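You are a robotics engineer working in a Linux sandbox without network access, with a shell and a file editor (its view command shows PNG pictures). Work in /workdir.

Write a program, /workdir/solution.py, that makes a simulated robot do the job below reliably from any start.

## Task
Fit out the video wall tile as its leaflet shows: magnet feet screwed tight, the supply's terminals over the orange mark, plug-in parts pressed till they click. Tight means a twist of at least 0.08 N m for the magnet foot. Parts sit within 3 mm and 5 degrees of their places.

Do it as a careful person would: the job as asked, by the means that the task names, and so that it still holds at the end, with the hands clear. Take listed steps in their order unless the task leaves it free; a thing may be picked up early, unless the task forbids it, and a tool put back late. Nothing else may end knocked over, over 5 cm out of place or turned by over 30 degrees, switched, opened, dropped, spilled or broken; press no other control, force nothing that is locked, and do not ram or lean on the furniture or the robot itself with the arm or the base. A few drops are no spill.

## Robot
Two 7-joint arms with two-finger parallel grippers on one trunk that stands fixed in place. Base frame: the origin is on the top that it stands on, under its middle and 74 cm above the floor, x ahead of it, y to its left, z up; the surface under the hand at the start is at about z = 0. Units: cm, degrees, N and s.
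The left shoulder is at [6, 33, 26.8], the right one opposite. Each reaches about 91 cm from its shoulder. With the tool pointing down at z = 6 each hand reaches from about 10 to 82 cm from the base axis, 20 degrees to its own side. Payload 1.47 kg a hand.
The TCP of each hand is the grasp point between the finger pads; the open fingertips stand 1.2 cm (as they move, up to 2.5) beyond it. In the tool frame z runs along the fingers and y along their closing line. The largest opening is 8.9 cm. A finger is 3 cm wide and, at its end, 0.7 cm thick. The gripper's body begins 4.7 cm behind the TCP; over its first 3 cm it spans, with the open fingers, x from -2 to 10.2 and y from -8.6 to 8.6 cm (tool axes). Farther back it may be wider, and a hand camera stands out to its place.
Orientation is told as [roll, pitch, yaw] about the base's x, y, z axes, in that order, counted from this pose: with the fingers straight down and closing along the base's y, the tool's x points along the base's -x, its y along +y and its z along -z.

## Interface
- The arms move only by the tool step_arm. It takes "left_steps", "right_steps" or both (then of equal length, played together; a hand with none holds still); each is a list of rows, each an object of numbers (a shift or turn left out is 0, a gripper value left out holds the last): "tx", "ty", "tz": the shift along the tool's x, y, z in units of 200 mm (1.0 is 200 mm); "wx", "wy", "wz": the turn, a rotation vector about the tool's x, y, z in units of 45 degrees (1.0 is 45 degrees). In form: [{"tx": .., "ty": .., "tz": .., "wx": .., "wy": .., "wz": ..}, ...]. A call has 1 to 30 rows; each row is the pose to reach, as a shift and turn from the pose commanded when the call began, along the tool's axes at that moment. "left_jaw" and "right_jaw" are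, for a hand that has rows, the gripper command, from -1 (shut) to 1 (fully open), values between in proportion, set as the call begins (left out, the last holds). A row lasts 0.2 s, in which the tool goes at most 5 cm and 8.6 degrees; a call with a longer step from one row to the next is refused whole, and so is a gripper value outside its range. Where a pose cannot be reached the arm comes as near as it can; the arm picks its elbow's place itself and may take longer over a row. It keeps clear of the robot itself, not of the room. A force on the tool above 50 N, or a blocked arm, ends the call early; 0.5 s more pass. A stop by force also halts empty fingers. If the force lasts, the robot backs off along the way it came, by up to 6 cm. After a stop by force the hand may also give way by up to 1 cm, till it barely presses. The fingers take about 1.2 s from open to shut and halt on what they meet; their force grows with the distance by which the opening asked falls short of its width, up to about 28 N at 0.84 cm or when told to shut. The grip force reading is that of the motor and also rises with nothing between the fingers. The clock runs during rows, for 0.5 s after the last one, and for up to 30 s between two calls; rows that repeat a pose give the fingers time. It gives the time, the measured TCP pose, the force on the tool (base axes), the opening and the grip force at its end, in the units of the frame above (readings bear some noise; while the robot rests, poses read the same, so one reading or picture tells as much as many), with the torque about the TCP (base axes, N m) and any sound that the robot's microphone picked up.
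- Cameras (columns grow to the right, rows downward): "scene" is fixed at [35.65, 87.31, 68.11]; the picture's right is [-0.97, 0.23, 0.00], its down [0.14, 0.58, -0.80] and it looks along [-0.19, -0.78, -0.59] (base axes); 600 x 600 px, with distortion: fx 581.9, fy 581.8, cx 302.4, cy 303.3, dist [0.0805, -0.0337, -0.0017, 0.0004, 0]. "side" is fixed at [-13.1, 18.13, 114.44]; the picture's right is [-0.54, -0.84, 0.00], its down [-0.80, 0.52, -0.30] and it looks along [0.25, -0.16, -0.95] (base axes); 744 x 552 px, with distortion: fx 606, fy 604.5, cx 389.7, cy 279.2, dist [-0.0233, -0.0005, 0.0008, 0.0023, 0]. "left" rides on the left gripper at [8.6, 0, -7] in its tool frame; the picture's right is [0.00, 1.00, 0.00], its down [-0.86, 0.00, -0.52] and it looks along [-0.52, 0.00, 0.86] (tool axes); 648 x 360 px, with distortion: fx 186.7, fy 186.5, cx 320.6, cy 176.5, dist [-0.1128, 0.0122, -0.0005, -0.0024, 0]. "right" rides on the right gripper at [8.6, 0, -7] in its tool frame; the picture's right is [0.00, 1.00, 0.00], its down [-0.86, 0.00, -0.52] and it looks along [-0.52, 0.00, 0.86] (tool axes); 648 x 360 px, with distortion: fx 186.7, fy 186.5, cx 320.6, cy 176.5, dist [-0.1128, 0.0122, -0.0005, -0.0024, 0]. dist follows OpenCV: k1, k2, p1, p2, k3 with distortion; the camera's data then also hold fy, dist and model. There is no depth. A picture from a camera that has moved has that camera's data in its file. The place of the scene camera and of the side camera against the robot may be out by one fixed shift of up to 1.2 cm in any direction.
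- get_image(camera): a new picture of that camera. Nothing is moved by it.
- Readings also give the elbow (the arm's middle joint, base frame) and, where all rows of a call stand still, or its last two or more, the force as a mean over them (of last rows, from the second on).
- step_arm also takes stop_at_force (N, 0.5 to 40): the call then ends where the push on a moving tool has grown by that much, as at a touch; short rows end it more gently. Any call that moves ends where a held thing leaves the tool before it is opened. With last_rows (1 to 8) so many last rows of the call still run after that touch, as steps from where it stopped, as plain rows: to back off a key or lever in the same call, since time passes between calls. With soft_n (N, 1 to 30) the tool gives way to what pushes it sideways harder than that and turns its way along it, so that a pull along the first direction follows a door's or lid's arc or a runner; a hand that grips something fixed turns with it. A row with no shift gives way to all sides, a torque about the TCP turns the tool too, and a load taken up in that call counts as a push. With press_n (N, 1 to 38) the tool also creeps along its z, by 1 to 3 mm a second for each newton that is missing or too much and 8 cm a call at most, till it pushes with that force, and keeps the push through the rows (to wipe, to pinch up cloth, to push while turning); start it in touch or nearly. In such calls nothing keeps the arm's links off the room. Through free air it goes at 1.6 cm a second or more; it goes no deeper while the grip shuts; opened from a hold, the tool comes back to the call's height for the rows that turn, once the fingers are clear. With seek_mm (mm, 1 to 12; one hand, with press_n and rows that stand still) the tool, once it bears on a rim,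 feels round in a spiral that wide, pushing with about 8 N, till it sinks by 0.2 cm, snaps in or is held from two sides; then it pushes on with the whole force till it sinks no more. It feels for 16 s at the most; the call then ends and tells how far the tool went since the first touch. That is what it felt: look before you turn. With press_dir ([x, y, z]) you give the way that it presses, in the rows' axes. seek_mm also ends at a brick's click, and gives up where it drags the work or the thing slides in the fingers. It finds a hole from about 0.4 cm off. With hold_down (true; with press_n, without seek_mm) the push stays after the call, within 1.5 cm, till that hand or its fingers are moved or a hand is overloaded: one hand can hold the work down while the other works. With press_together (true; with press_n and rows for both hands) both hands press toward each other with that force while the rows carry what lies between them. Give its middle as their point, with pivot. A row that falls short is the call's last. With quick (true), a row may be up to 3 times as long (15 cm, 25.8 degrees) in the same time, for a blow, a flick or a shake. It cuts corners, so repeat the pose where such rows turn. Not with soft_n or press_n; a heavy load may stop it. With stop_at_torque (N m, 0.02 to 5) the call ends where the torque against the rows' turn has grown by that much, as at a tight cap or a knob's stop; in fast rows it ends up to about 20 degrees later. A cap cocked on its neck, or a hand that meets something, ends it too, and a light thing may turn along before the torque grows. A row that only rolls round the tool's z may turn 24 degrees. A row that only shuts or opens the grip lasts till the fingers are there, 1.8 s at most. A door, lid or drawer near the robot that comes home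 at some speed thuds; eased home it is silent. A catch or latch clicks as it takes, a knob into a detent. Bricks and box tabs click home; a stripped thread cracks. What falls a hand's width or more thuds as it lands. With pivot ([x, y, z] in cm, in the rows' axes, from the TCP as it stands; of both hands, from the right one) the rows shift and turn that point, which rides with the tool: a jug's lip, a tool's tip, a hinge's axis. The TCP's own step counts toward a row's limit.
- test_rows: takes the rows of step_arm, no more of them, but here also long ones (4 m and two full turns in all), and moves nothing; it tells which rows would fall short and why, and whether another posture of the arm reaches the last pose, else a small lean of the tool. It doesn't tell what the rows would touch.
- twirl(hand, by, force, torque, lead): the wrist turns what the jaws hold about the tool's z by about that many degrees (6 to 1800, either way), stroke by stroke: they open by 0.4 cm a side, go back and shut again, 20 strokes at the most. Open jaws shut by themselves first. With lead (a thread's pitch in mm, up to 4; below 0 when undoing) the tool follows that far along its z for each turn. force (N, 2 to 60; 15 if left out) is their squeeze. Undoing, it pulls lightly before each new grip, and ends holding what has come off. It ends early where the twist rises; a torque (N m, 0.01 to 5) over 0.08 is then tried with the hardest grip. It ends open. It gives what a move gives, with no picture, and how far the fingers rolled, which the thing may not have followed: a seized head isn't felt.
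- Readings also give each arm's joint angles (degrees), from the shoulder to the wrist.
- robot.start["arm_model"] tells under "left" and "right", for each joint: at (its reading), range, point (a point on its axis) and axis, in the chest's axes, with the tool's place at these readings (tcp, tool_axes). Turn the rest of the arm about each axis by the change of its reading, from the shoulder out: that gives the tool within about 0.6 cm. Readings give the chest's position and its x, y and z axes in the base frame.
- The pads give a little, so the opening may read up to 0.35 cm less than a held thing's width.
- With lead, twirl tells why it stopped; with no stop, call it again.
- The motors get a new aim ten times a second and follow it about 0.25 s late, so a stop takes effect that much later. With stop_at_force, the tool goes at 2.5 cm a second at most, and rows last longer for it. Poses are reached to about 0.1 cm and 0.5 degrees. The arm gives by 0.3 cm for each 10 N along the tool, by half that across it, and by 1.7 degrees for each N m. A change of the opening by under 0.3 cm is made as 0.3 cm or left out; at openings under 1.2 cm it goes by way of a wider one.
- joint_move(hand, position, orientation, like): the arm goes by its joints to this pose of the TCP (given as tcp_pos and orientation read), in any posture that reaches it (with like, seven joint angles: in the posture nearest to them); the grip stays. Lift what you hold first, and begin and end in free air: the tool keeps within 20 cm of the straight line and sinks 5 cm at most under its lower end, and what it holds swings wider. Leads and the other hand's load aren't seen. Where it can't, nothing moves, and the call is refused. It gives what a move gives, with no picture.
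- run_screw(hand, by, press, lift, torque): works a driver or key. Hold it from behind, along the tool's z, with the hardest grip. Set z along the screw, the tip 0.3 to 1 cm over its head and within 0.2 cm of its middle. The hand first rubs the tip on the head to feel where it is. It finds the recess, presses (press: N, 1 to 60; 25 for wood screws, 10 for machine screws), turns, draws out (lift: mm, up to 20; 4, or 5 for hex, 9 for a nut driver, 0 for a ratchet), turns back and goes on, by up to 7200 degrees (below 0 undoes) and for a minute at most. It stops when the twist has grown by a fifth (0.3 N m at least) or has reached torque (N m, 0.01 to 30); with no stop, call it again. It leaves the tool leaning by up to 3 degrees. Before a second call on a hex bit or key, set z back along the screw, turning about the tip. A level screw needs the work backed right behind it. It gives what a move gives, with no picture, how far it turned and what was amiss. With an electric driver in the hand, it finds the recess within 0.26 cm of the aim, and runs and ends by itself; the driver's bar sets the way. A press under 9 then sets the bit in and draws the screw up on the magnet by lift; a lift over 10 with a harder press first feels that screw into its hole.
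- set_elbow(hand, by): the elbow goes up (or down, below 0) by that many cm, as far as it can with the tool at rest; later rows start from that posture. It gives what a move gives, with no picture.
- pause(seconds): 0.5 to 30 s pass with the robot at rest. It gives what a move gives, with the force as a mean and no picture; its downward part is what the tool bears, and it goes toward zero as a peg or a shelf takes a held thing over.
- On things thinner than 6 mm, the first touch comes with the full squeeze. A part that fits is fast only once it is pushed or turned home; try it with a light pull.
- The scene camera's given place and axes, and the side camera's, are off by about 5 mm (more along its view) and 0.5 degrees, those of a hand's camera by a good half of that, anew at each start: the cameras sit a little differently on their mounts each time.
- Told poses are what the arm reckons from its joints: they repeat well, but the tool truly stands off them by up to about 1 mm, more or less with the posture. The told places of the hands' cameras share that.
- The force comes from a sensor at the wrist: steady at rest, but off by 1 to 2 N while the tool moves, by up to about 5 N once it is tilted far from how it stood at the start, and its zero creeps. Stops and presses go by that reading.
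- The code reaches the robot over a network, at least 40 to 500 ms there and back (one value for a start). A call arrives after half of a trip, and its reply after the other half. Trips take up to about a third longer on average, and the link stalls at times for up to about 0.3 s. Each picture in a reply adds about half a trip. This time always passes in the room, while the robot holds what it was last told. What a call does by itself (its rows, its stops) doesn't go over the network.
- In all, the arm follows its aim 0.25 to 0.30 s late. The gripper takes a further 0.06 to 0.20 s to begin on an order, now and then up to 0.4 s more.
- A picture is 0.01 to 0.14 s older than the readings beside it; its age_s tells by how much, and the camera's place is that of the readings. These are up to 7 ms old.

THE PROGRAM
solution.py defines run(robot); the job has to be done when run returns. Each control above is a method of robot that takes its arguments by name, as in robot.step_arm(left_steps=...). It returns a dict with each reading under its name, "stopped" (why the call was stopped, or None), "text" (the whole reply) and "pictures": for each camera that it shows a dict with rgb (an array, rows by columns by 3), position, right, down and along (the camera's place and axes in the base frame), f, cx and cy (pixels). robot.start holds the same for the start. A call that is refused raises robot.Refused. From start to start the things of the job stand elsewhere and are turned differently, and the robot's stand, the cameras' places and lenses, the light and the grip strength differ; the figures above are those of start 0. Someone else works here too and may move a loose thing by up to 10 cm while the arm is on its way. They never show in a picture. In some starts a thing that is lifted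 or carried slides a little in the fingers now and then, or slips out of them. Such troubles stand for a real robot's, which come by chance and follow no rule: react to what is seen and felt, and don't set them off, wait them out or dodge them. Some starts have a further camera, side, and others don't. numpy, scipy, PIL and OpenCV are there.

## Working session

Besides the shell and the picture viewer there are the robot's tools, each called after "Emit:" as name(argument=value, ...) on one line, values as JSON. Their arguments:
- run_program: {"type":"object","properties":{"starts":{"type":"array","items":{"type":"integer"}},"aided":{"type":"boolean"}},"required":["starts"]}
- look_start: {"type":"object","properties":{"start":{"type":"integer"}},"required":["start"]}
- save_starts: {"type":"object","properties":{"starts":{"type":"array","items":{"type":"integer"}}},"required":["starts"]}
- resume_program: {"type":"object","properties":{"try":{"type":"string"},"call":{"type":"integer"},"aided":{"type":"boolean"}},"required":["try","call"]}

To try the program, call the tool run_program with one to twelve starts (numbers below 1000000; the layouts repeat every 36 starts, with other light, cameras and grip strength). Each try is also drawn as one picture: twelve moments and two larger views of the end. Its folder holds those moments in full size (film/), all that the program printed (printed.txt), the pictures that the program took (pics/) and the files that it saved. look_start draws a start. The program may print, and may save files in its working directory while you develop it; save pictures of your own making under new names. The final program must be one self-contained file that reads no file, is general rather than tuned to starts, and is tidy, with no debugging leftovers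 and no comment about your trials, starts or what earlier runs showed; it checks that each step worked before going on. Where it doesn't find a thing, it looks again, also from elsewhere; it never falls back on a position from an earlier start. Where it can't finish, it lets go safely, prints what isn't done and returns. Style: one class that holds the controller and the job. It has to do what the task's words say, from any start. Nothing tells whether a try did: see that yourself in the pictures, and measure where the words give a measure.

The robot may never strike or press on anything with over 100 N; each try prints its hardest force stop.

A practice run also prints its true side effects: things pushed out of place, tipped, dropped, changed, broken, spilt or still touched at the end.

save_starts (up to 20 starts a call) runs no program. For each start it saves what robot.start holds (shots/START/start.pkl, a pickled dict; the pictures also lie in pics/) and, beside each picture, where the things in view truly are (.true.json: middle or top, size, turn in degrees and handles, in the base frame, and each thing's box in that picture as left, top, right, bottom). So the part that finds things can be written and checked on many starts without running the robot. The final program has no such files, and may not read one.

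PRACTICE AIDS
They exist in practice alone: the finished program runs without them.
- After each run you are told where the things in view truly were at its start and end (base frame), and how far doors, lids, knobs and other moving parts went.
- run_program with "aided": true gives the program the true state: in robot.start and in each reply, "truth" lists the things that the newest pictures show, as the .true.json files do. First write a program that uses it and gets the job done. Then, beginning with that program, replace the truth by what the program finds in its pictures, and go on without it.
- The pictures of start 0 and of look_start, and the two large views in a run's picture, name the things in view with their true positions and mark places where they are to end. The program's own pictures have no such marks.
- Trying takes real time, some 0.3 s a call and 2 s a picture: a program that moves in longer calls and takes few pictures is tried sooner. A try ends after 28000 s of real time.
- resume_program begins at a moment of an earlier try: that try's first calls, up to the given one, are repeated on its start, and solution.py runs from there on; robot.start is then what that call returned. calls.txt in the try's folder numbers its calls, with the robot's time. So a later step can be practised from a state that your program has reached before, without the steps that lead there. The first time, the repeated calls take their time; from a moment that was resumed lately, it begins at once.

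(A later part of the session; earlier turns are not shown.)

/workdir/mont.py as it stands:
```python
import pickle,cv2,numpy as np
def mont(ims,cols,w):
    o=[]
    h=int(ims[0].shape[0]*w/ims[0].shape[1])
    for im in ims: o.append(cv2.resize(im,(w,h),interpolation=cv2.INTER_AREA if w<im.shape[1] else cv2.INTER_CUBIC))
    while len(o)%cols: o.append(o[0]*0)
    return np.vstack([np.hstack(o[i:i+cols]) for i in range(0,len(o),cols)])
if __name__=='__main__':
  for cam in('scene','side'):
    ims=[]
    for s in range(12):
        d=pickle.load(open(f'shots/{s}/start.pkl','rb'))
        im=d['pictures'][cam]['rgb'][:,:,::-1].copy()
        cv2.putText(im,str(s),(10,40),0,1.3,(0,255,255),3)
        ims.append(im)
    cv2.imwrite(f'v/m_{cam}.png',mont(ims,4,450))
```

```bash
cd /workdir; cat src/j_hand.py src/k_fit.py src/l_job.py
```

```text
    # ------------------------------------------------------------------ handling

    def reach(self, way, place):
        """Brings a hand to where it waits before it comes down on a place."""
        goal = place @ way.pose
        if not self.go(way.hand, way.joints, goal @ (LOW_HOVER if self.held[way.hand] else HOVER)):
            raise Setback("there is no free way for the arm")
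        if not self.can_glide(way.hand, goal @ pose((0, 0, -3)), goal):
            self.failed[way.hand].append(way.joints)
            raise Setback("the arm cannot come down there")

    def grasp(self, hand, part, grasp, in_hand, anyhow=False):
        """Closes in on a part, stopping at a touch, and shuts the fingers on it. anyhow: another hold will do too."""
        start, goal, opening = self.tool(hand), part.place @ inv(in_hand), self.width(hand)
        self.failed[hand].append(self.joints(hand))
        self.glide(hand, goal @ pose((0, 0, max((inv(goal) @ start)[2, 3], -4.5))))
        if self.glide(hand, goal, 0.35, stop_at_force=5):
            self.set_jaws(hand, 0)
            as_meant = abs(self.width(hand) - grasp.width + 0.05) < min(0.3, 0.5 * grasp.width)
            if as_meant or anyhow and 0.7 < self.width(hand) < opening - 0.3:
                self.upset += [] if as_meant else [part.kind.name]
                self.loose = [thing for thing in self.loose if thing is not part]
                short = (inv(self.tool(hand)) @ goal)[:3, 3] * (1, 0, 1)
                self.held[hand], part.in_hand, part.width = part, pose(short) @ in_hand, self.width(hand)
                part.centred = grasp.use == "fit"
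                self.failed[hand].pop()
                return
            self.note("width", self.width(hand))
            self.set_jaws(hand, opening)
        self.note("stuck", (inv(goal) @ self.tool(hand))[:3, 3], gap(goal, self.tool(hand))[1], self.force(hand), self.width(hand), self.state["stopped"])
        self.glide(hand, start)
        self.upset.append(part.kind.name)
        self.misses.append(goal)
        raise Setback("the fingers did not get hold of it")

    def let_go(self, hand, place, opening):
        """Leaves the held part at a place and draws the hand back."""
        part, self.held[hand] = self.held[hand], None
        part.place, part.like = place, 2
        self.loose.append(part)
        self.set_jaws(hand, opening)
        self.glide(hand, self.tool(hand) @ HOVER, 1.5)

    def lift(self, hand):
        """Raises the held part gently, once it is out from under the leaflet; leaves it where it is if it is caught."""
        part, start = self.held[hand], self.tool(hand)
        corners = carry(inv(self.leaflet) @ start @ part.in_hand, part.body.points)
        behind = corners[(corners[:, 0] > -0.5) & (corners[:, 0] > corners[:, 2] / 2 - 0.8), 1]
        if len(behind) and np.abs(behind).min() < 22.5:
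            start = pose(self.leaflet[:3, 1] * np.sign(behind[0]) * (23 - np.abs(behind).min()) + (0, 0, 0.15)) @ start
            self.glide(hand, start, 0.2, stop_at_force=5)
        raised = pose((0, 0, 1.3)) @ start
        self.glide(hand, raised, 0.2, stop_at_force=8)
        if self.state["stopped"] and start[2, 3] < 9:
            self.failed[hand].append(self.joints(hand))
            self.upset.append(part.kind.name)
            self.let_go(hand, start @ part.in_hand, part.width + PLAY[2])
            raise Setback("it is caught")
        self.glide(hand, raised @ pose((0, 0, -2)), 0.5, stop_at_force=12)

    def take(self, part, way, anyhow):
        """Makes sure from right above that a part is still there, and lifts it."""
        hand = way.hand
        self.set_jaws(hand, way.opening)
        self.reach(way, part.place)
        view = self.see(hand)
        place = align(part.body, part.place, [view], (0.3, 0.3, 0, 0, 0, 4 if part.rest.period else 0))[0]
        like = likeness(view, part.body, place, self.ground_things())
        self.note("take", hand, way.grasp.use, way.grasp.width, way.opening, gap(place, part.place), like, way.cost)
        if like < 0.45 - 0.04 * self.setbacks:
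            self.upset.append(part.kind.name)
            raise Setback("it is no longer where it was")
        part.place = place
        self.grasp(hand, part, way.grasp, inv(way.pose), anyhow)
        self.lift(hand)

    def ways_down(self, hand, place):
        """The ways to bring a held part to a place."""
        part = self.held[hand]
        return self.approaches(part, place, [Record(width=part.width, cost=0, pose=inv(part.in_hand))], [hand])

    def put_down(self, hand, first=()):
        """Lays a held part on the open table, in one of some poses if that can be done."""
        part = self.held[hand]
        for place in itertools.chain(first, self.free_places(part)):
            for way in self.ways_down(hand, place)[:1]:
                self.reach(way, place)
                self.glide(hand, pose((0, 0, 2)) @ place @ way.pose)
                self.glide(hand, pose((0, 0, -0.5)) @ place @ way.pose, 0.15, stop_at_force=3)
                return self.let_go(hand, self.tool(hand) @ part.in_hand, way.opening)
        raise Setback("there is no room to put it down")

    def shove(self, part):
        """Pushes a part that cannot be taken to where it has more room."""
        options = self.shoves(part)
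        if not options:
            raise Setback("the fingers have no room to take it or to push it")
        way, start = options[0].way, options[0].place @ options[0].way.pose
        self.note("shove", way.hand, options[0].shift, options[0].cost)
        self.set_jaws(way.hand, 0)
        self.reach(way, options[0].place)
        self.failed[way.hand].append(way.joints)
        self.upset.append(part.kind.name)
        self.glide(way.hand, start @ pose((0, 0, -4)))
        if self.glide(way.hand, start, 0.3, stop_at_force=4):
            self.glide(way.hand, pose(options[0].shift) @ start, 0.4, stop_at_force=5)
            shift = (self.tool(way.hand) - start)[:3, 3]
            part.place = pose(shift * (1, 1, 0)) @ part.place
            self.glide(way.hand, pose(-0.4 * unit(options[0].shift)) @ self.tool(way.hand))
        self.glide(way.hand, self.tool(way.hand) @ HOVER, 1.5)

    def hand_over(self, giver, fit):
        """Passes a part to the other hand, which takes it by its top."""
        part, taker = self.held[giver], OTHER[giver]
        self.set_jaws(taker, fit.grasp.width + PLAY[0])
        for option in self.meeting(giver, fit):
            take = option.give @ option.take
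            if (self.go(giver, option.giving, option.give) and self.travel(taker, option.taking, take @ STAND_OFF[0])
                    and self.can_glide(taker, take @ STAND_OFF[1], take)):
                break
        else:
            raise Setback("the hands cannot meet")
        views = [self.see(taker)]
        self.glide(taker, take @ STAND_OFF[1])
        views.append(self.see(taker))
        expected = self.tool(giver) @ part.in_hand
        part.place, support = align(part.kind.body, expected, views, (0.3, 0.3, 0.3, 0, 5, 0), self.tool(giver)[:3, :3],
                                    (8, 5, 3, 2, 1.5))
        self.note("meet", gap(part.place, expected), support, (inv(self.tool(giver)) @ part.place)[:3, 3] - part.in_hand[:3, 3], option.cost, option.give[:3, 3])
        taken = Record(**{**vars(part), "rest": part.kind.rests[0], "body": part.kind.body})
        self.grasp(taker, taken, fit.grasp, inv(option.take) @ part.in_hand)
        self.held[giver] = None
        self.set_jaws(giver, part.width + PLAY[1])
        self.glide(giver, self.tool(giver) @ pose((0, 0, -9)), 1.5)

    # ------------------------------------------------------------------ fitting

    def nudge(self, hand, shift):
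        """Shifts the pose that a hand is told to keep; under load the hand itself goes less far."""
        step = np.array(shift) @ self.tool(hand)[:3, :3] / 20
        return self.call("step_arm", **{hand + "_steps": [dict(zip(("tx", "ty", "tz"), map(float, step)))]})

    def touch(self, hand, goal, high, low):
        """Feels downward from one height over a tool pose to another; gives where from that pose the tool stopped."""
        under = goal[2, 3] + high - self.tool(hand)[2, 3]
        if under > 0:
            self.nudge(hand, (0, 0, under + 0.2))
        self.glide(hand, pose((0, 0, high + 0.15)) @ goal, 1)
        self.glide(hand, pose((0, 0, high)) @ goal, 1)
        self.unloaded = self.force(hand)
        self.glide(hand, pose((0, 0, low)) @ goal, 0.1, stop_at_force=3)
        return self.tool(hand)[:3, 3] - goal[:3, 3]

    def push(self, hand, most, lowest=0.0, firm=0.8):
        """Pushes down ever harder till something clicks or the tool is down at a height.

        The tool gives way to the sides, and is drawn back to where it began the more the firmer it is to be.
        """
        start = self.tool(hand)[:3, 3]
        for _ in range(int(most / 1.5)):
            felt, place = self.force(hand) - self.unloaded, self.tool(hand)[:3, 3]
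            if self.clicked() or felt[2] > most - 1 or place[2] < lowest:
                break
            aside = 0.022 * felt + firm * (start - place)
            if self.nudge(hand, (*aside[:2], -np.clip(0.03 * (most - felt[2]), 0.05, 0.2)))["stopped"]:
                break
        self.note("push", felt, self.sounds, self.tool(hand)[2, 3] - lowest, (place - start)[:2], _) if most > 15 else None

    def clicked(self):
        return "snap" in self.sounds

    def ease_off(self, hand):
        self.nudge(hand, (self.force(hand) - self.unloaded) * (0.015, 0.015, 0.035))

    def sight(self, hand, seat):
        """Measures the held part and its socket in one picture.

        Gives the tool's pose with the part on its seat, and the line of sight, along which the picture tells little.
        """
        part, view = self.held[hand], self.see(hand)
        held = view.tool @ part.in_hand
        ray = unit(carry(held, part.body.middle) - view.camera[:3, 3])
        across = axes(np.cross(view.tool[:3, 1], ray), ray)
        (place, level_fit), (turned, turned_fit) = (
            align(part.body, held, [view], (0.15, 0.02, 0, 0, turn, 0), across, (6, 4, 3, 2, 1.5)) for turn in (0, 4))
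        self.note("in hand", ((carry(place, part.body.middle) - carry(held, part.body.middle)) @ across)[:2],
                  Rotation.from_matrix(turned[:3, :3] @ held[:3, :3].T).as_rotvec(degrees=True) @ across[:, 1], level_fit, turned_fit)
        if gap(turned, held)[1] > 11 + self.setbacks and turned_fit > level_fit:
            part.in_hand, part.centred = inv(view.tool) @ turned, False
            raise Setback("it has turned in the fingers")
        part.in_hand = inv(view.tool) @ place
        view.screens += [(thing.body, thing.place) for thing in self.fitted] + [(part.body, place)]
        tile = align(TILE, self.tile, [view], (0.15, 0.15, 0.05, 0.1, 0.1, 0.3))[0]
        socket = around(TILE, seat[:3, 3], part.body.radius + 1.8)
        tile = align(socket, tile, [view], (0.1, 0.1, 0, 0, 0, 0), reaches=(3, 2, 1.5))[0]
        spot = pose((tile @ seat)[:3, 3], (self.tile @ seat)[:3, :3])
        return min(spot @ part.kind.turns @ inv(part.in_hand), key=lambda tool: gap(tool, view.tool)[1]), ray

    def enter(self, hand, seated, ray):
        """Touches the socket's rim to learn how low the part hangs, then probes till it sinks in or the socket yields."""
        made = self.held[hand].kind
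        lower = self.touch(hand, seated @ pose((0, 0.45, 0)), made.rim + 0.9, made.rim - 0.6)[2] - made.rim
        self.note("rim", lower)
        if abs(lower) > 0.6 and not self.clicked():
            raise Setback("it does not meet its socket")
        seated = pose(lower * ray / ray[2]) @ seated
        spots = np.array(list(itertools.product(np.arange(-20, 21) / 50, np.arange(-12, 13) / 50, [0])))
        chances = np.exp(-np.linalg.norm(spots / (0.12, 0.07, 1), axis=1))
        spots = spots @ seated[:3, :3].T * (1, 1, 0)
        depth = 0.15 if made.joint == "screwed" else 0.3
        for _ in range(14):
            if self.clicked():
                return self.tool(hand)
            aim = spots[chances.argmax()]
            touched = self.touch(hand, pose(aim) @ seated, made.rim + 0.3, -0.1)[2]
            if touched > made.rim + 0.35 and not self.clicked():
                raise Setback("it has slid in the fingers")
            if made.joint != "screwed" and touched > made.rim - depth:
                self.push(hand, 11, firm=0)
            reached = self.tool(hand)[:3, 3] - seated[:3, 3]
            self.note("probe", aim @ seated[:3, :2], reached @ seated[:3, :2], made.rim - touched, made.rim - reached[2])
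            if reached[2] < made.rim - depth or touched - reached[2] > 0.1:
                return pose(reached * (1, 1, 0)) @ seated
            self.ease_off(hand)
            for tried, width in ((reached, 0.08), (aim, 0.03)):
                chances *= 1 - 0.97 * np.exp(-(np.linalg.norm((spots - tried)[:, :2], axis=1) / width) ** 4)
        raise Setback("it does not go into its socket")

    def screw(self, hand):
        """Turns a foot till it is tight; tells whether it is, and whether it went in all the way in this go."""
        part, self.held[hand], start, turned = self.held[hand], None, self.tool(hand), 0
        while True:
            reply = self.call("twirl", hand=hand, by=750, force=15, torque=0.12, lead=0.7)
            turned += reply.get("fingers rolled", 0)
            if reply["stopped"] or not reply.get("fingers rolled") or turned > 3500:
                break
            self.glide(hand, pose(start[:3, 3] - (0, 0, 0.07 * min(turned / 360, 6)), self.tool(hand)[:3, :3]), 0.2)
        self.note("turned", turned, reply["stopped"], self.sounds)
        self.held[hand], part.tight = part, "twist" in (reply["stopped"] or "")
        return part.tight and turned > 1500

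    def drive(self, hand, seat, seated, opening):
        """Screws or pushes a part into the socket that it has entered and lets go; tells whether it is surely fast."""
        part = self.held[hand]
        if part.kind.joint == "screwed":
            fast = part.centred and self.screw(hand)
        else:
            self.push(hand, 38 if part.kind.joint == "plugged" else 24, seated[2, 3] - 0.15)
            fast = self.clicked()
            self.ease_off(hand)
        self.note("at", self.tool(hand)[:3, 3] - seated[:3, 3])
        part.closing = self.tool(hand)[:3, 1]
        self.let_go(hand, self.tile @ seat, opening)
        return fast

    def press_home(self, part):
        """Feels with the shut fingertips how far a part stands above its seat, and presses on it if it does.

        Gives the height that is left: 0 once the part is home, None if it is not in its socket.
        """
        top, height = 9 - cast(part.body, (0, 0, 9), np.array([(0, 0, 8)]))[1][0], None
        for may_press in (part.kind.joint != "screwed", True, False):
            way = min(self.approaches(part, part.place, grasps("press", 0, (0, 0, top - 0.15))), default=None,
                      key=lambda way: way.cost + max(85 - way.joints[3], 0) / 10 + 4 * self.failures_near(way.hand, way.joints)
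                      + np.abs(way.joints - self.joints(way.hand)).max() / 60)
            if way is None:
                break
            hand, home = way.hand, part.place @ way.pose
            self.set_jaws(hand, 0)
            self.reach(way, part.place)
            height = self.touch(hand, home, part.kind.rim + 0.6, -0.4)[2]
            self.note("top", hand, height)
            proud = 0.17 < height < part.kind.rim + 0.3
            if proud and may_press:
                self.push(hand, 46 if part.kind.joint == "plugged" else 25, home[2, 3] - 0.3)
                self.ease_off(hand)
            self.glide(hand, home @ HOVER, 1.5)
            if abs(height) <= 0.17 or self.clicked():
                return 0
            if not (proud and may_press):
                return height if proud else None
            self.failed[hand].append(way.joints)
        return height

    def secure(self, part, seat):
        """Brings home a part that stands in a seat: by its top, or with a fresh grip across the last, which rights it.

        If neither helps, the part is taken out again.
        """
        for last in (False, False, True):
            height = self.press_home(part)
            if height == 0 and getattr(part, "tight", part.kind.joint != "screwed"):
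                return
            self.upset.append(part.kind.name)
            ways = self.approaches(part, part.place, [grasp for grasp in part.kind.grasps if grasp.use == "fit"])
            if height is None or not ways:
                raise Setback("it is not in its seat")
            way = min(ways, key=lambda way: way.cost + 8 * abs((part.place @ way.pose)[:3, 1] @ getattr(part, "closing", Z)))
            self.set_jaws(way.hand, way.opening)
            self.reach(way, part.place)
            seated, part.place = part.place @ way.pose, pose((0, 0, height)) @ part.place
            self.grasp(way.hand, part, way.grasp, inv(way.pose))
            if last:
                self.lift(way.hand)
                raise Setback("it does not go home")
            if self.drive(way.hand, seat, seated, way.opening):
                return

    def insert(self, hand, seat):
        """Brings a held part into the mouth of its socket; gives the tool's pose for it when seated, and room to let go."""
        screwed, sense = self.held[hand].kind.joint == "screwed", np.sign(self.arms[hand].axes[6, 2])
        way = min(self.ways_down(hand, self.tile @ seat), default=None,
                  key=lambda way: way.cost + screwed * max(sense * way.joints[6], 0) / 80)
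        if way is None:
            raise Setback("it cannot be fitted as it is held")
        self.reach(way, self.tile @ seat)
        self.failed[hand].append(way.joints)
        self.glide(hand, pose((0, 0, 3.5)) @ self.tile @ seat @ way.pose)
        self.sounds = ""
        seated = self.enter(hand, *self.sight(hand, seat))
        self.failed[hand].pop()
        return seated, way.opening

    def install(self, hand, seat):
        """Sets a held part into a seat and makes sure that it is fast there. A foot is tried from several sides."""
        part = self.held[hand]
        for again in (part.kind.joint == "screwed",) * 3 + (False,):
            try:
                seated, opening = self.insert(hand, seat)
                break
            except Setback as setback:
                if not (again and self.held[hand]):
                    raise
                self.log(f"{part.kind.name}: {setback}")
                self.back_off(hand)
        if not self.drive(hand, seat, seated, opening):
            self.secure(part, seat)
        self.tick_off(part, seat)

    # ------------------------------------------------------------------ the job

    def free_seats(self, made):
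        return [seat for seat in made.seats if all(thing.seat is not seat for thing in self.fitted)]

    def tick_off(self, part, seat):
        part.seat, self.setbacks, self.searches, self.failed = seat, 0, 0, {hand: [] for hand in HANDS}
        self.fitted, self.misses = self.fitted + [part], []
        self.loose = [thing for thing in self.loose if thing is not part and self.free_seats(thing.kind)]
        self.log(part.kind.name, "fitted")

    def move_aside(self, thing):
        """Lays a part down on the open table."""
        part = self.examine(thing)
        plan = self.plan(part, aside=True)
        if plan is None:
            raise Setback(f"the {part.kind.name} cannot be moved aside")
        self.take(part, plan.way, True)
        self.put_down(plan.way.hand, [plan.relay])

    def free_tight_spot(self, made):
        """Moves a part that would be hard to get at once the earlier ones stand on the tile; tells if there was one."""
        earlier = itertools.takewhile(lambda other: other is not made, PARTS)
        besides = [Record(body=other.body, place=self.tile @ seat) for other in earlier for seat in other.seats]
        for thing in self.loose:
            if thing.kind is made and np.abs(carry(inv(self.tile), middle(thing))).max() < 26:
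                now, later = (min((way.cost for way in self.approaches(thing, thing.place, made.grasps, HANDS, more)),
                                  default=99) for more in ([], besides))
                if later > now + 3:
                    self.note("tight", now, later)
                    self.move_aside(thing)
                    return True
        return False

    def make_room(self, part):
        """Leaves a part that cannot be taken till last, moves a neighbour away, or else pushes it into the open."""
        near = [thing for thing in self.others(part) if thing.kind.joint != "screwed"
                and box_distances(carry(part.place, part.body.points), blocks_of([thing])).min() < 3]
        if self.setbacks < len(self.free_seats(part.kind)) - 1:
            part.like = 0.52
        elif near and self.setbacks % 3 < 2:
            self.move_aside(near[self.setbacks % len(near)])
        else:
            self.shove(part)
        raise Setback("the fingers had no room to take it")

    def look_for(self, made):
        """Searches the table for a part: by what has changed, and every other time afresh from new places."""
        near, self.slipped_at = self.slipped_at, None
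        self.searches = self.searches + 1 if near is None else 1
        self.upset.append(made.name)
        if self.searches % 2:
            self.trace(made, self.tile[:3, 3] if near is None else near)
        else:
            self.survey(SPOTS + self.random.uniform(-7, 7, (len(SPOTS), 2)), made)
        raise Setback("it had to be searched for")

    def advance(self, made):
        """Fits a part of a kind to one of its free seats, or else does what has to come first."""
        found = [thing for thing in self.loose if thing.kind is made and thing.like > 0]
        if self.slipped_at is not None or not found or self.setbacks % 6 == 5:
            return self.look_for(made)
        part = self.examine(max(found, key=lambda thing: thing.like))
        for seat, turn in itertools.product(self.free_seats(made), made.turns):
            distance, angle = gap(part.place, self.tile @ seat @ turn)
            if distance < 0.9 and angle < 15:
                part.place, self.sounds = self.tile @ seat, ""
                self.secure(part, seat)
                return self.tick_off(part, seat)
        plan, rest = self.plan(part), part.rest
        if plan is None or self.setbacks % 6 == 4 and plan.way.cost > 6:
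            return self.make_room(part)
        self.take(part, plan.way, plan.relay is not None)
        if plan.relay is not None:
            return self.put_down(plan.way.hand, [plan.relay])
        if plan.fit.hand != plan.way.hand:
            self.hand_over(plan.way.hand, plan.fit)
            if made.body.radius > 3.5 and any(rest is fallen for fallen in made.fallen):
                return self.put_down(plan.fit.hand)
        self.install(plan.fit.hand, plan.seat)

    def back_off(self, hand):
        """Draws a hand back from what it is near."""
        back = self.tool(hand) @ pose((0, 0, -5))
        now, then = self.clearance(hand, np.vstack([self.joints(hand), self.inverse(hand, back, [self.joints(hand)])[0]]),
                                   self.obstacles())
        if self.held[hand] and back[2, 2] < -0.65 and now < 1.5:
            self.lift(hand)
        elif now < min(1.5, then):
            self.glide(hand, back, 0.5, stop_at_force=12)

    def recover(self):
        """Frees the hands, and lays down what they hold."""
        for hand in sorted(HANDS, key=lambda hand: bool(self.held[hand])):
            self.back_off(hand)
        for hand in HANDS:
            if self.held[hand]:
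                self.put_down(hand)

    def persist(self, step, made, done, tries):
        """Repeats a step for a kind of part till it is done, and begins anew after each setback."""
        self.setbacks = 0
        for _ in range(2 * tries * len(made.seats)):
            try:
                self.recover()
                if done(step(made)):
                    return True
            except (Setback, self.robot.Refused) as setback:
                self.log(f"{made.name}: {setback}")
                self.setbacks += 1
            if self.setbacks >= tries:
                break
        return False

    def withdraw(self):
        """Leaves the hands empty and clear of the work."""
        for _ in range(3):
            try:
                self.recover()
                break
            except (Setback, self.robot.Refused) as setback:
                self.log(setback)
        for hand in HANDS:
            if self.held[hand]:
                self.glide(hand, pose((0, 0, -14)) @ self.tool(hand), 0.5, stop_at_force=4)
                self.let_go(hand, self.tool(hand), self.width(hand) + PLAY[0])
            self.go(hand, self.homes[hand][0])

    def run(self):
        try:
            self.find_tile()
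            self.survey(SPOTS)
            for made in PARTS:
                self.persist(self.free_tight_spot, made, lambda moved: not moved, 4)
            for made in PARTS:
                if not self.persist(self.advance, made, lambda _: not self.free_seats(made), 30):
                    raise Setback(f"gave up on the {made.name}")
        except (Setback, self.robot.Refused) as setback:
            self.log(setback)
        self.withdraw()
        missing = [f"{made.name} ({len(self.free_seats(made))})" for made in PARTS if self.free_seats(made)]
        self.log("not fitted: " + ", ".join(missing) if missing else "the tile is fitted out")


def run(robot):
    TileFitter(robot).run()
```

```bash
cd /workdir; cat lg.sh dl.sh st.py job3.py job4.py ed.py; cat t45.py t47.py
```

```text
#!/bin/bash
# lg.sh run start [from-time] [to-time]
grep -v "^\[[0-9]*\] pic" runs/$1_start$2/log.txt | awk -v a=${3:-0} -v b=${4:-99999} '{t=substr($1,2)+0; if(!/^\[/ || (t>=a&&t<=b))print}' | sed 's/  */ /g; s/\[ /\[/g; s/ \]/\]/g; s/the twist at the wrist rose to the torque asked for/tight/; s/magnet foot/foot/' | cut -c1-170
#!/bin/bash
# one line per drop: dl.sh run start [t0 t1]
./lg.sh $1 $2 $3 $4 | grep "DROP\|traced\|measured\|GAVE\|SUNK\| fitted$\|\] [a-z ]*: \|shove\|LOST\|Error" | grep -v "dropped\|searched" | sed 's/np.float64//g; s/ [a-z]* [a-z]* fitted$/ OK/; s/^\[[0-9]*\] [a-z ]*: //; s/it is not where it was thought to be/NT/; s/the fingers did not get hold of it/nohold/; s/the fingers have no room to take it or to push it/NOPUSH/; s/the fingers had no room to take it/noroom/; s/no camera gets a view of it/noview/; s/it is no longer where it was/gone/; s/it slipped out of the fingers/SLIP/; s/the arm cannot come down there/nodown/; s/there is no free way for the arm/noway/;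 s/measured \([0-9]\) \(\[[^]]*\]\) \[\([0-9.]*\)[^]]*\]/m\1\2\3/; s/TILTED /T/; s/ \(0\|90\|180\|42\)\.0$//; s/\(\.[0-9]\)[0-9]\([] ]\)/\1\2/g; s/  */ /g; s/DROP [a-z]* /DROP /; s/\] m/]m/; s/^\[[0-9]*\] \(traced\|OK\|GAVE\|SUNK\)/\1/' | cut -c1-110 | tr '\n' '|' | sed 's/|\(\[[0-9]*\] \(DROP\| *LOST\)\)/\n\1/g' | awk -v n=${MIN:-0} 'gsub(/\|/,"|")>=n' | cut -c1-${CAP:-700}; echo
from vt import *
from fake import Fake
import io
REG=[o for k in PARTS+HOLDERS for o in [k,k.body,*k.rests,*k.fallen,*[r.body for r in k.rests+k.fallen],*k.seats,*k.grasps]]
def state(run,start,t):
    k=TileFitter(Fake(start%36)); L=pickle.load(open(f'/workdir/runs/{run}_start{start}/states.pkl','rb')); t,tag,b=min(L,key=lambda e:abs(e[0]-t))
    U=pickle.Unpickler(io.BytesIO(b)); U.persistent_load=lambda i:REG[i-1]; d=U.load(); d.pop('cameras'); vars(k).update(d); k.note=print; return k
class Stress(Dev):
    """drops parts on their way, as a slip would"""
    KINDS=range(0,10); DROPS=1; LIMIT=15
    def __init__(s,robot):
        super().__init__(robot); s.R=np.random.default_rng(int(abs(s.state['left_tcp_pos'][0]*1000+s.cameras['left'].optics['focal'][0]*100))); s.due=s.DROPS; s.armed=False; s.sunk=0
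    def drop(s,h):
        part=s.held[h]; s.due-=1; s.armed=False
        if part.kind.joint=='screwed' and s.R.random()<0 and s.tool(h)[2,2]<-.9:
            T=s.tool(h)@pose(turn=rot('x',s.R.choice([-40,40])))
            q,ok=s.inverse(h,T,[s.joints(h)])
            if ok[0] and s.clearance(h,q,s.obstacles())[0]>1: s.glide(h,T)
        P=s.tool(h)@part.in_hand; c=carry(P,part.body.middle); s.held[h]=None
        s.set_jaws(h,part.width+1); s.call('pause',seconds=1.5); s.snap(h,'drop')
        T=[t for t in s.pics[-1]['truth'] or [] if t['name']==part.kind.name and not any(np.linalg.norm(middle(f)-t['centre'])<.9 for f in s.fitted+[x for x in s.others(part) if x.like>.56])]
        t=min(T,key=lambda t:np.linalg.norm((t['centre']-c)[:2]),default=None)
        s.note('DROP',part.kind.name,c.round(1),'tilt',round(np.degrees(np.arccos(P[2,2].clip(-1,1)))),'->',t and (t['centre'],t['tilt']).__str__(),'TILE' if t and np.abs(carry(inv(s.tile),t['centre'])[:2]).max()<12.6 else '')
        s.upset.append(part.kind.name); s.slipped_at=s.tool(h)[:3,3]
        if t and t['centre'][2]<.3: s.slipped_at=None; s.skip(part.kind,'SUNK')
        raise Setback('dropped')
    def skip(s,made,why):
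        s.log(why,made.name); s.fitted.append(Record(kind=made,body=made.body,place=pose((0,0,-300)),seat=s.free_seats(made)[0])); s.due=s.DROPS; s.setbacks=0
    def hop(s,h,*a,**k):
        r=super().hop(h,*a,**k)
        if s.held[h] and not s.held[OTHER[h]] and s.due>0 and s.tool(h)[0,3]>8 and s.R.random()<.17: s.drop(h)
        return r
    def sight(s,h,seat):
        if s.due>0: s.drop(h)
        return super().sight(h,seat)
    def tick_off(s,p,seat): s.due=s.DROPS if p.kind.joint=='screwed' else 1; return super().tick_off(p,seat)
    def screw(s,h):
        part,s.held[h]=s.held[h],None; r=s.call('twirl',hand=h,by=400,force=15,torque=.12,lead=.7); s.held[h]=part; part.tight=True
        s.note('turned',r.get('fingers rolled'),r['stopped']); return not r['stopped']
    def run(s):
        s.find_tile(); s.survey(SPOTS)
        for made in PARTS: s.due=0; s.persist(s.free_tight_spot,made,lambda moved:not moved,4)
        for i in s.KINDS:
            made=PARTS[i]; s.due=s.DROPS
            while s.free_seats(made):
                if not s.persist(s.advance,made,lambda _:not s.free_seats(made),s.LIMIT):
                    s.skip(made,'GAVEUP')
                    if i==1: s.skip(PARTS[2],'SKIPPED')
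        s.withdraw()
def run(robot):
    s=Stress(robot)
    try: s.run()
    except Exception:
        import traceback; s.log(traceback.format_exc()); print('EXC')
    finally:
        s.dump()
class T(Dev):
    def run(s):
        s.find_tile(); s.survey(SPOTS)
        made=PARTS[8]
        s.persist(s.advance,made,lambda _:not s.free_seats(made),6)
        s.withdraw()
def run(robot):
    s=T(robot)
    try: s.run()
    except Exception:
        import traceback; s.log(traceback.format_exc()); print('EXC')
    finally:
        s.dump()
def sub(p,a,b,n=1):
    p='/workdir/src/'+p+'.py' if '.' not in p else p
    s=open(p).read(); assert s.count(a)>=1,(p,a); open(p,'w').write(s.replace(a,b) if n==0 else s.replace(a,b,n))
def cut(p,a,b,new):
    p='/workdir/src/'+p+'.py' if '.' not in p else p
    s=open(p).read(); i=s.index(a); j=s.index(b,i) if b else len(s); open(p,'w').write(s[:i]+new+s[j:])
from vt import *
ims=[]
for s,L in eval(sys.argv[2]):
    k,V=views(sys.argv[1],s)
    for t0,t1,pt in L:
        for v in V:
            if t0<=v.rd['time']<=t1 and v.tag in('examine','take'):
                c=project(v,np.array([pt]))[0]; d=np.linalg.norm(v.camera[:3,3]-pt); half=3.2*187/d; n=190; kk=n/(2*half)
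                im=cv2.warpAffine(v.rgb[:,:,::-1],np.array([[kk,0,n/2-kk*c[0]],[0,kk,n/2-kk*c[1]]]),(n,n),flags=cv2.INTER_CUBIC)
                ims.append(label(im,f"{s} {v.rd['time']:.0f} {v.tag[:2]}"))
    del V
save(ims,8)
from st import *
import vt
def some(run,s,ts):
    def ld(r):
        f=open(f'/workdir/runs/{r}/pics.pkl','rb'); L=[]
        while f.peek(1):
            p=pickle.load(f)
            if any(a<=p['rd']['time']<=b for a,b in ts) and 'tile' in p: L.append(dict(p,rgb=cv2.imdecode(p['rgb'],1)))
        return L
    vt.load=ld; return views(run,s)[1]
if __name__=='__main__':
  ims=[]
  for run,s,t,t0,t1 in eval(sys.argv[1]):
    k=state(run,s,t)
    for v in some(run,s,[(t0,t1)]):
        im=v.rgb[:,:,::-1].copy()
        for h in k.holders+[p for p in k.loose if p.like>.5]+[Record(body=LEAFLET_STAND,place=k.leaflet)]:
            for p in project(v,carry(h.place,h.body.points[::2])): cv2.circle(im,tuple(np.int32(p.clip(-9,999))),0,(0,0,255),-1)
        ims.append(label(cv2.resize(im[:330,130:520],None,fx=1.25,fy=1.25),f"{s} {v.rd['time']:.0f} {v.tag}"))
  save(ims,4)
```

```bash
cd /workdir; ./lg.sh 045 122 740 960 | cut -c1-200 | head -70; ls runs/045_start122; grep -n "" runs/045_start122/calls.txt | awk -F'[ ,]+' 'NR<3' | cut -c1-300
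```

```text
[754] turned 2204.0 tight 
[754] at [-0.21 0.05 -0.11]
[756] foot fitted
[756] -- foot
[765] measured 0 [42.63 13.29 1.15] [1.61 1.34 1.2] 0.0
[776] take left fit 1.96 3.46 [0.09 0.] 0.82 0.08
[787] LOST in joint_move [array([22.98, -62.4 , 38.73]), array([42.52, 13.35, 8.91])] stopped (left hand): the held thing left the tool; the commanded pose is now the mea
[787] foot: it slipped out of the fingers
[787] -- foot
[849] traced
[849] foot: it had to be searched for
[849] -- foot
[855] > joint_move r tcp [46.98 16.12 11.79] F [-0.7 -0.7 0.1] mean None M [0.11 -0.1 0.05] w 8.88 | {'heard': 'thud'}
[864] measured 1 [49.59 16.14 0.98] [1.08 1.07 1.02] 90.0
[869] measured 1 [49.83 16.31 0.78] [0.97 0.96 0.92] 90.0
[869] foot: it is not where it was thought to be
[869] -- foot
[881] measured 1 [5.56 -14.11 2.8] [0.92 0.9 0.89] 90.0
[892] measured 3 [5.33 -14.07 1.33] [0.85 0.83 0.83] TILTED 33.38
[892] foot: it is not where it was thought to be
[892] -- foot
[903] measured 3 [42.71 48.03 0.99] [1.01 0.99 0.97] 42.0
[906] measured 3 [43.32 48.02 0.99] [1.02 1.02 0.96] 42.0
[906] foot: the fingers have no room to take it or to push it
[906] -- foot
[948] foot: it had to be searched for
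[948] -- foot
calls.txt
film
film.png
log.txt
pics
pics.pkl
printed.txt
solution.py
states.pkl
1:1 0.1 s get_image
2:2 0.2 s get_image
```

```bash
cd /workdir; cat runs/045_start122/printed.txt | tail -30 | cut -c1-400; awk '$2>=770 && $2<=870' runs/045_start122/calls.txt | tr '\n' ';' | cut -c1-2500; cat vt.py
```

```text
fitted 15 t 2931.7
221 770.2 s step_arm;222 772.4 s joint_move;223 774.7 s joint_move;224 774.8 s test_rows;225 775.9 s pause;226 775.9 s get_image;227 776.9 s step_arm;228 780.1 s step_arm;229 781.5 s step_arm;230 783.6 s step_arm;231 785.0 s step_arm;232 786.1 s joint_move;233 786.8 s joint_move;234 789.5 s joint_move;235 791.3 s joint_move;236 794.0 s joint_move;237 796.6 s joint_move;238 798.7 s step_arm;239 799.8 s pause;240 799.8 s get_image;241 803.2 s joint_move;242 804.0 s step_arm;243 805.1 s pause;244 805.2 s get_image;245 807.9 s joint_move;246 808.7 s step_arm;247 809.8 s pause;248 809.9 s get_image;249 812.2 s joint_move;250 813.8 s step_arm;251 814.9 s pause;252 815.0 s get_image;253 818.3 s joint_move;254 821.0 s joint_move;255 822.7 s joint_move;256 823.6 s step_arm;257 824.6 s pause;258 824.7 s get_image;259 827.0 s joint_move;260 827.8 s step_arm;261 828.9 s pause;262 829.0 s get_image;263 832.2 s joint_move;264 833.0 s step_arm;265 834.1 s pause;266 834.2 s get_image;267 836.9 s joint_move;268 837.7 s step_arm;269 838.8 s pause;270 838.9 s get_image;271 841.7 s joint_move;272 843.4 s step_arm;273 844.4 s pause;274 844.5 s get_image;275 846.8 s joint_move;276 847.6 s step_arm;277 848.7 s pause;278 848.9 s get_image;279 852.3 s joint_move;280 854.6 s joint_move;281 855.6 s pause;282 855.7 s get_image;283 862.5 s joint_move;284 863.6 s pause;285 863.7 s get_image;286 867.5 s joint_move;287 868.6 s pause;288 868.7 s get_image;
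"""dev helpers for vision tests"""
import pickle,sys,glob,time,os
os.system('cd /workdir && python3 -c "import glob;open(\'core.py\',\'w\').write(\'\'.join(open(f).read() for f in sorted(glob.glob(\'src/*.py\'))))"')
from core import *
import core
from mont import mont
np.set_printoptions(precision=2,suppress=True,linewidth=170)
NOM=pose((8.65,0,-7.1),axes((0,1,0),(-.5175,0,.8557)))
def toolof(rd,h): return pose(rd[h+'_tcp_pos'],Rotation.from_euler('xyz',rd[h+'_orientation'],degrees=True).as_matrix()@DOWN)
def mkview(p,mount=NOM,gain=1.,rd=None,h=None):
    rd=rd or p['rd']; h=h or p['cam']; T=toolof(rd,h)
    rgb=cv2.GaussianBlur(np.float32(p['rgb']),(0,0),.5)*np.float32(gain)
    return Record(rgb=p['rgb'],tones=tone(rgb),camera=T@mount,tool=T,hand=h,width=rd[h+'_width'],focal=np.array([p['f'],p['fy']]),centre=np.array([p['cx'],p['cy']]),lens=p['dist'],size=np.array([648,360]),screens=[(gripper_shape(rd[h+'_width']),T)],balls=np.zeros((0,4)))
def overlay(view,body,place,n=400,reach=2,half=None,edges=True,at=None):
    uv=project(view,carry(place,body.corners)); c=(uv.min(0)+uv.max(0))/2 if at is None else np.array(at); half=half or (uv.max(0)-uv.min(0)).max()/2+6
    k=n/(2*half); M=np.array([[-k,0,n/2+k*c[0]],[0,-k,n/2+k*c[1]]])
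    im=cv2.warpAffine(view.rgb[:,:,::-1],M,(n,n),flags=cv2.INTER_CUBIC); im=((im/255)**.75*290).clip(0,255).astype(np.uint8)
    e=find_edges(view,body,place,reach) if edges else None
    if e:
        px=project(view,carry(place,e.points)); q=px+e.across*e.offset[:,None]
        for a,b,t in zip(px@M[:,:2].T+M[:,2],q@M[:,:2].T+M[:,2],e.trust):
            cv2.circle(im,tuple(np.int32(a*16)),20,(255,0,255),-1,cv2.LINE_AA,4)
            if t>.3: cv2.line(im,tuple(np.int32(a*16)),tuple(np.int32(b*16)),(0,255,0),1,cv2.LINE_AA,4)
    return im
def load(r):
    f=open(glob.glob(f'/workdir/runs/{r}/pics.pkl')[0],'rb'); L=[]
    while f.peek(1):
        p=pickle.load(f); L+=p if isinstance(p,list) else [dict(p,rgb=cv2.imdecode(p['rgb'],1))]
    return L
def label(im,t): cv2.putText(im,str(t),(3,14),0,.45,(0,255,255),1,cv2.LINE_AA); return im
def vec(T): return np.r_[T[:3,3],Rotation.from_matrix(T[:3,:3]).as_rotvec(degrees=True)]
from scipy.optimize import least_squares
from scipy.spatial import cKDTree
def bundle(build,x0,sig,obs,reaches=(3,2,1.5,1.5),names=None):
    """build(x)->dict of bodies ; obs(x)->list of (bodykey, place, view). Gauss-Newton on x with prior sig"""
    x=np.array(x0,float); sig=np.array(sig,float)
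    for reach in reaches:
        B=build(x); O=obs(x); E=[]
        for k,T,v in O:
            e=find_edges(v,B[k],T,reach)
            if e:
                key=np.c_[B[k].points,B[k].owners]; e.idx=cKDTree(key).query(np.c_[e.points,e.owners])[1]
            E.append(e)
        def res(x,B2=None):
            B2=B2 or build(x)
            if any(len(B2[k].points)!=len(B[k].points) for k in B): return None
            return np.concatenate([(project(v,carry(T,B2[k].points[e.idx]))*e.across).sum(1)-e.goal for (k,T,v),e in zip(obs(x),E) if e])
        r=res(x); J=[]
        for i in range(len(x)):
            for h in(1e-3,-1e-3):
                d=np.zeros(len(x));d[i]=h; r2=res(x+d)
                if r2 is not None: J.append((r2-r)/h); break
            else: J.append(0*r)
        J=np.array(J).T; w0=np.concatenate([e.trust*e.length for e in E if e])
        for sp in(.6*reach,.4*reach,.3*reach,.3*reach,.3*reach):
            W=J.T*w0/(1+(r/sp)**2); d=-np.linalg.solve(W@J+np.diag(1/sig**2),W@r+(x-x0)/sig**2); x=x+d; r=r+J@d
    print('median res',np.median(abs(r[w0>0])).round(3),'support',np.average(abs(r)<1,weights=w0).round(2))
    return x
def revw(v,mount): return Record(**{**vars(v),'camera':v.tool@mount})
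def tw(x): return twist(np.r_[x[:3],np.radians(x[3:6])])
def replay(run,start):
    """a fitter with the run's calibration, and views of all its pictures"""
    from fake import Fake
    d=glob.glob(f'/workdir/runs/{run}_start{start}')[0]; P=pickle.load(open(d+'/pics.pkl','rb')); c=pickle.load(open(d+'/cal.pkl','rb'))
    k=TileFitter(Fake(start%36)); k.tile=c[0]; k.leaflet=c[0]@pose((15.9,0,0))
    for h in HANDS: k.cameras[h].mount,k.cameras[h].gain=c[1][h]
    V=[]
    for p in P:
        k.state=p['rd']; h=p['cam']; v=k.viewpoint(h,k.joints(h),k.joints(OTHER[h]),k.tool(h))
        v.rgb=np.clip(p['rgb']*k.cameras[h].gain,0,255).astype(np.uint8); v.tones=k.develop(h,cv2.GaussianBlur(np.float32(p['rgb']),(0,0),.5)); v.tag=p['tag']; v.truth=p['truth']; v.rd=p['rd']; V.append(v)
    return k,V
def zoom(v,X,half,n=300):
    X=np.array(X,float); d=unit(X-v.camera[:3,3]); ex=unit(np.cross(d,(0,1,0.01))*-1); ey=np.cross(d,ex)
    a=(np.arange(n)+.5)/n*2*half-half; A,B=np.meshgrid(a,a)
    uv=np.float32(project(v,X+A[...,None]*ex+B[...,None]*ey))
    return cv2.remap(v.rgb,uv[...,0],uv[...,1],cv2.INTER_CUBIC)[:,:,::-1].copy()
def bestviews(V,X,n=2):
    X=np.array(X,float); W=[v for v in V if visible(v,X[None])[0]]
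    return sorted(W,key=lambda v:np.linalg.norm(v.camera[:3,3]-X))[:n]
K={k.name:k for k in PARTS+HOLDERS}
def views(run,start):
    """a fitter and views of all pictures of a full run, each with the calibration of its time"""
    from fake import Fake
    P=load(f'{run}_start{start}'); k=TileFitter(Fake(start%36)); V=[]
    for p in P:
        k.state=p['rd']; h=p['cam']
        if 'mount' in p: k.cameras[h].mount,k.cameras[h].gain,k.tile,k.leaflet=p['mount'],p['gain'],p['tile'],p['leaflet']
        v=k.viewpoint(h,k.joints(h),k.joints(OTHER[h]),k.tool(h)); v.focal=np.array([p['f'],p['fy']]); v.centre=np.array([p['cx'],p['cy']]); v.lens=p['dist']
        v.rgb=np.clip(p['rgb']*k.cameras[h].gain,0,255).astype(np.uint8); v.tones=k.develop(h,cv2.GaussianBlur(np.float32(p['rgb']),(0,0),.5)); v.tag=p['tag']; v.truth=p['truth']; v.rd=p['rd']; v.p=p
        th=lambda L:[Record(kind=K[n],body=K[n].body,place=T) for n,T in L]
        v.fitted,v.holders=th(p.get('fitted',[])),th(p.get('holders',[])); V.append(v)
    return k,V
def save(ims,cols,w=None): cv2.imwrite('/workdir/v/a.png',mont(ims,cols,w or ims[0].shape[1]))
```

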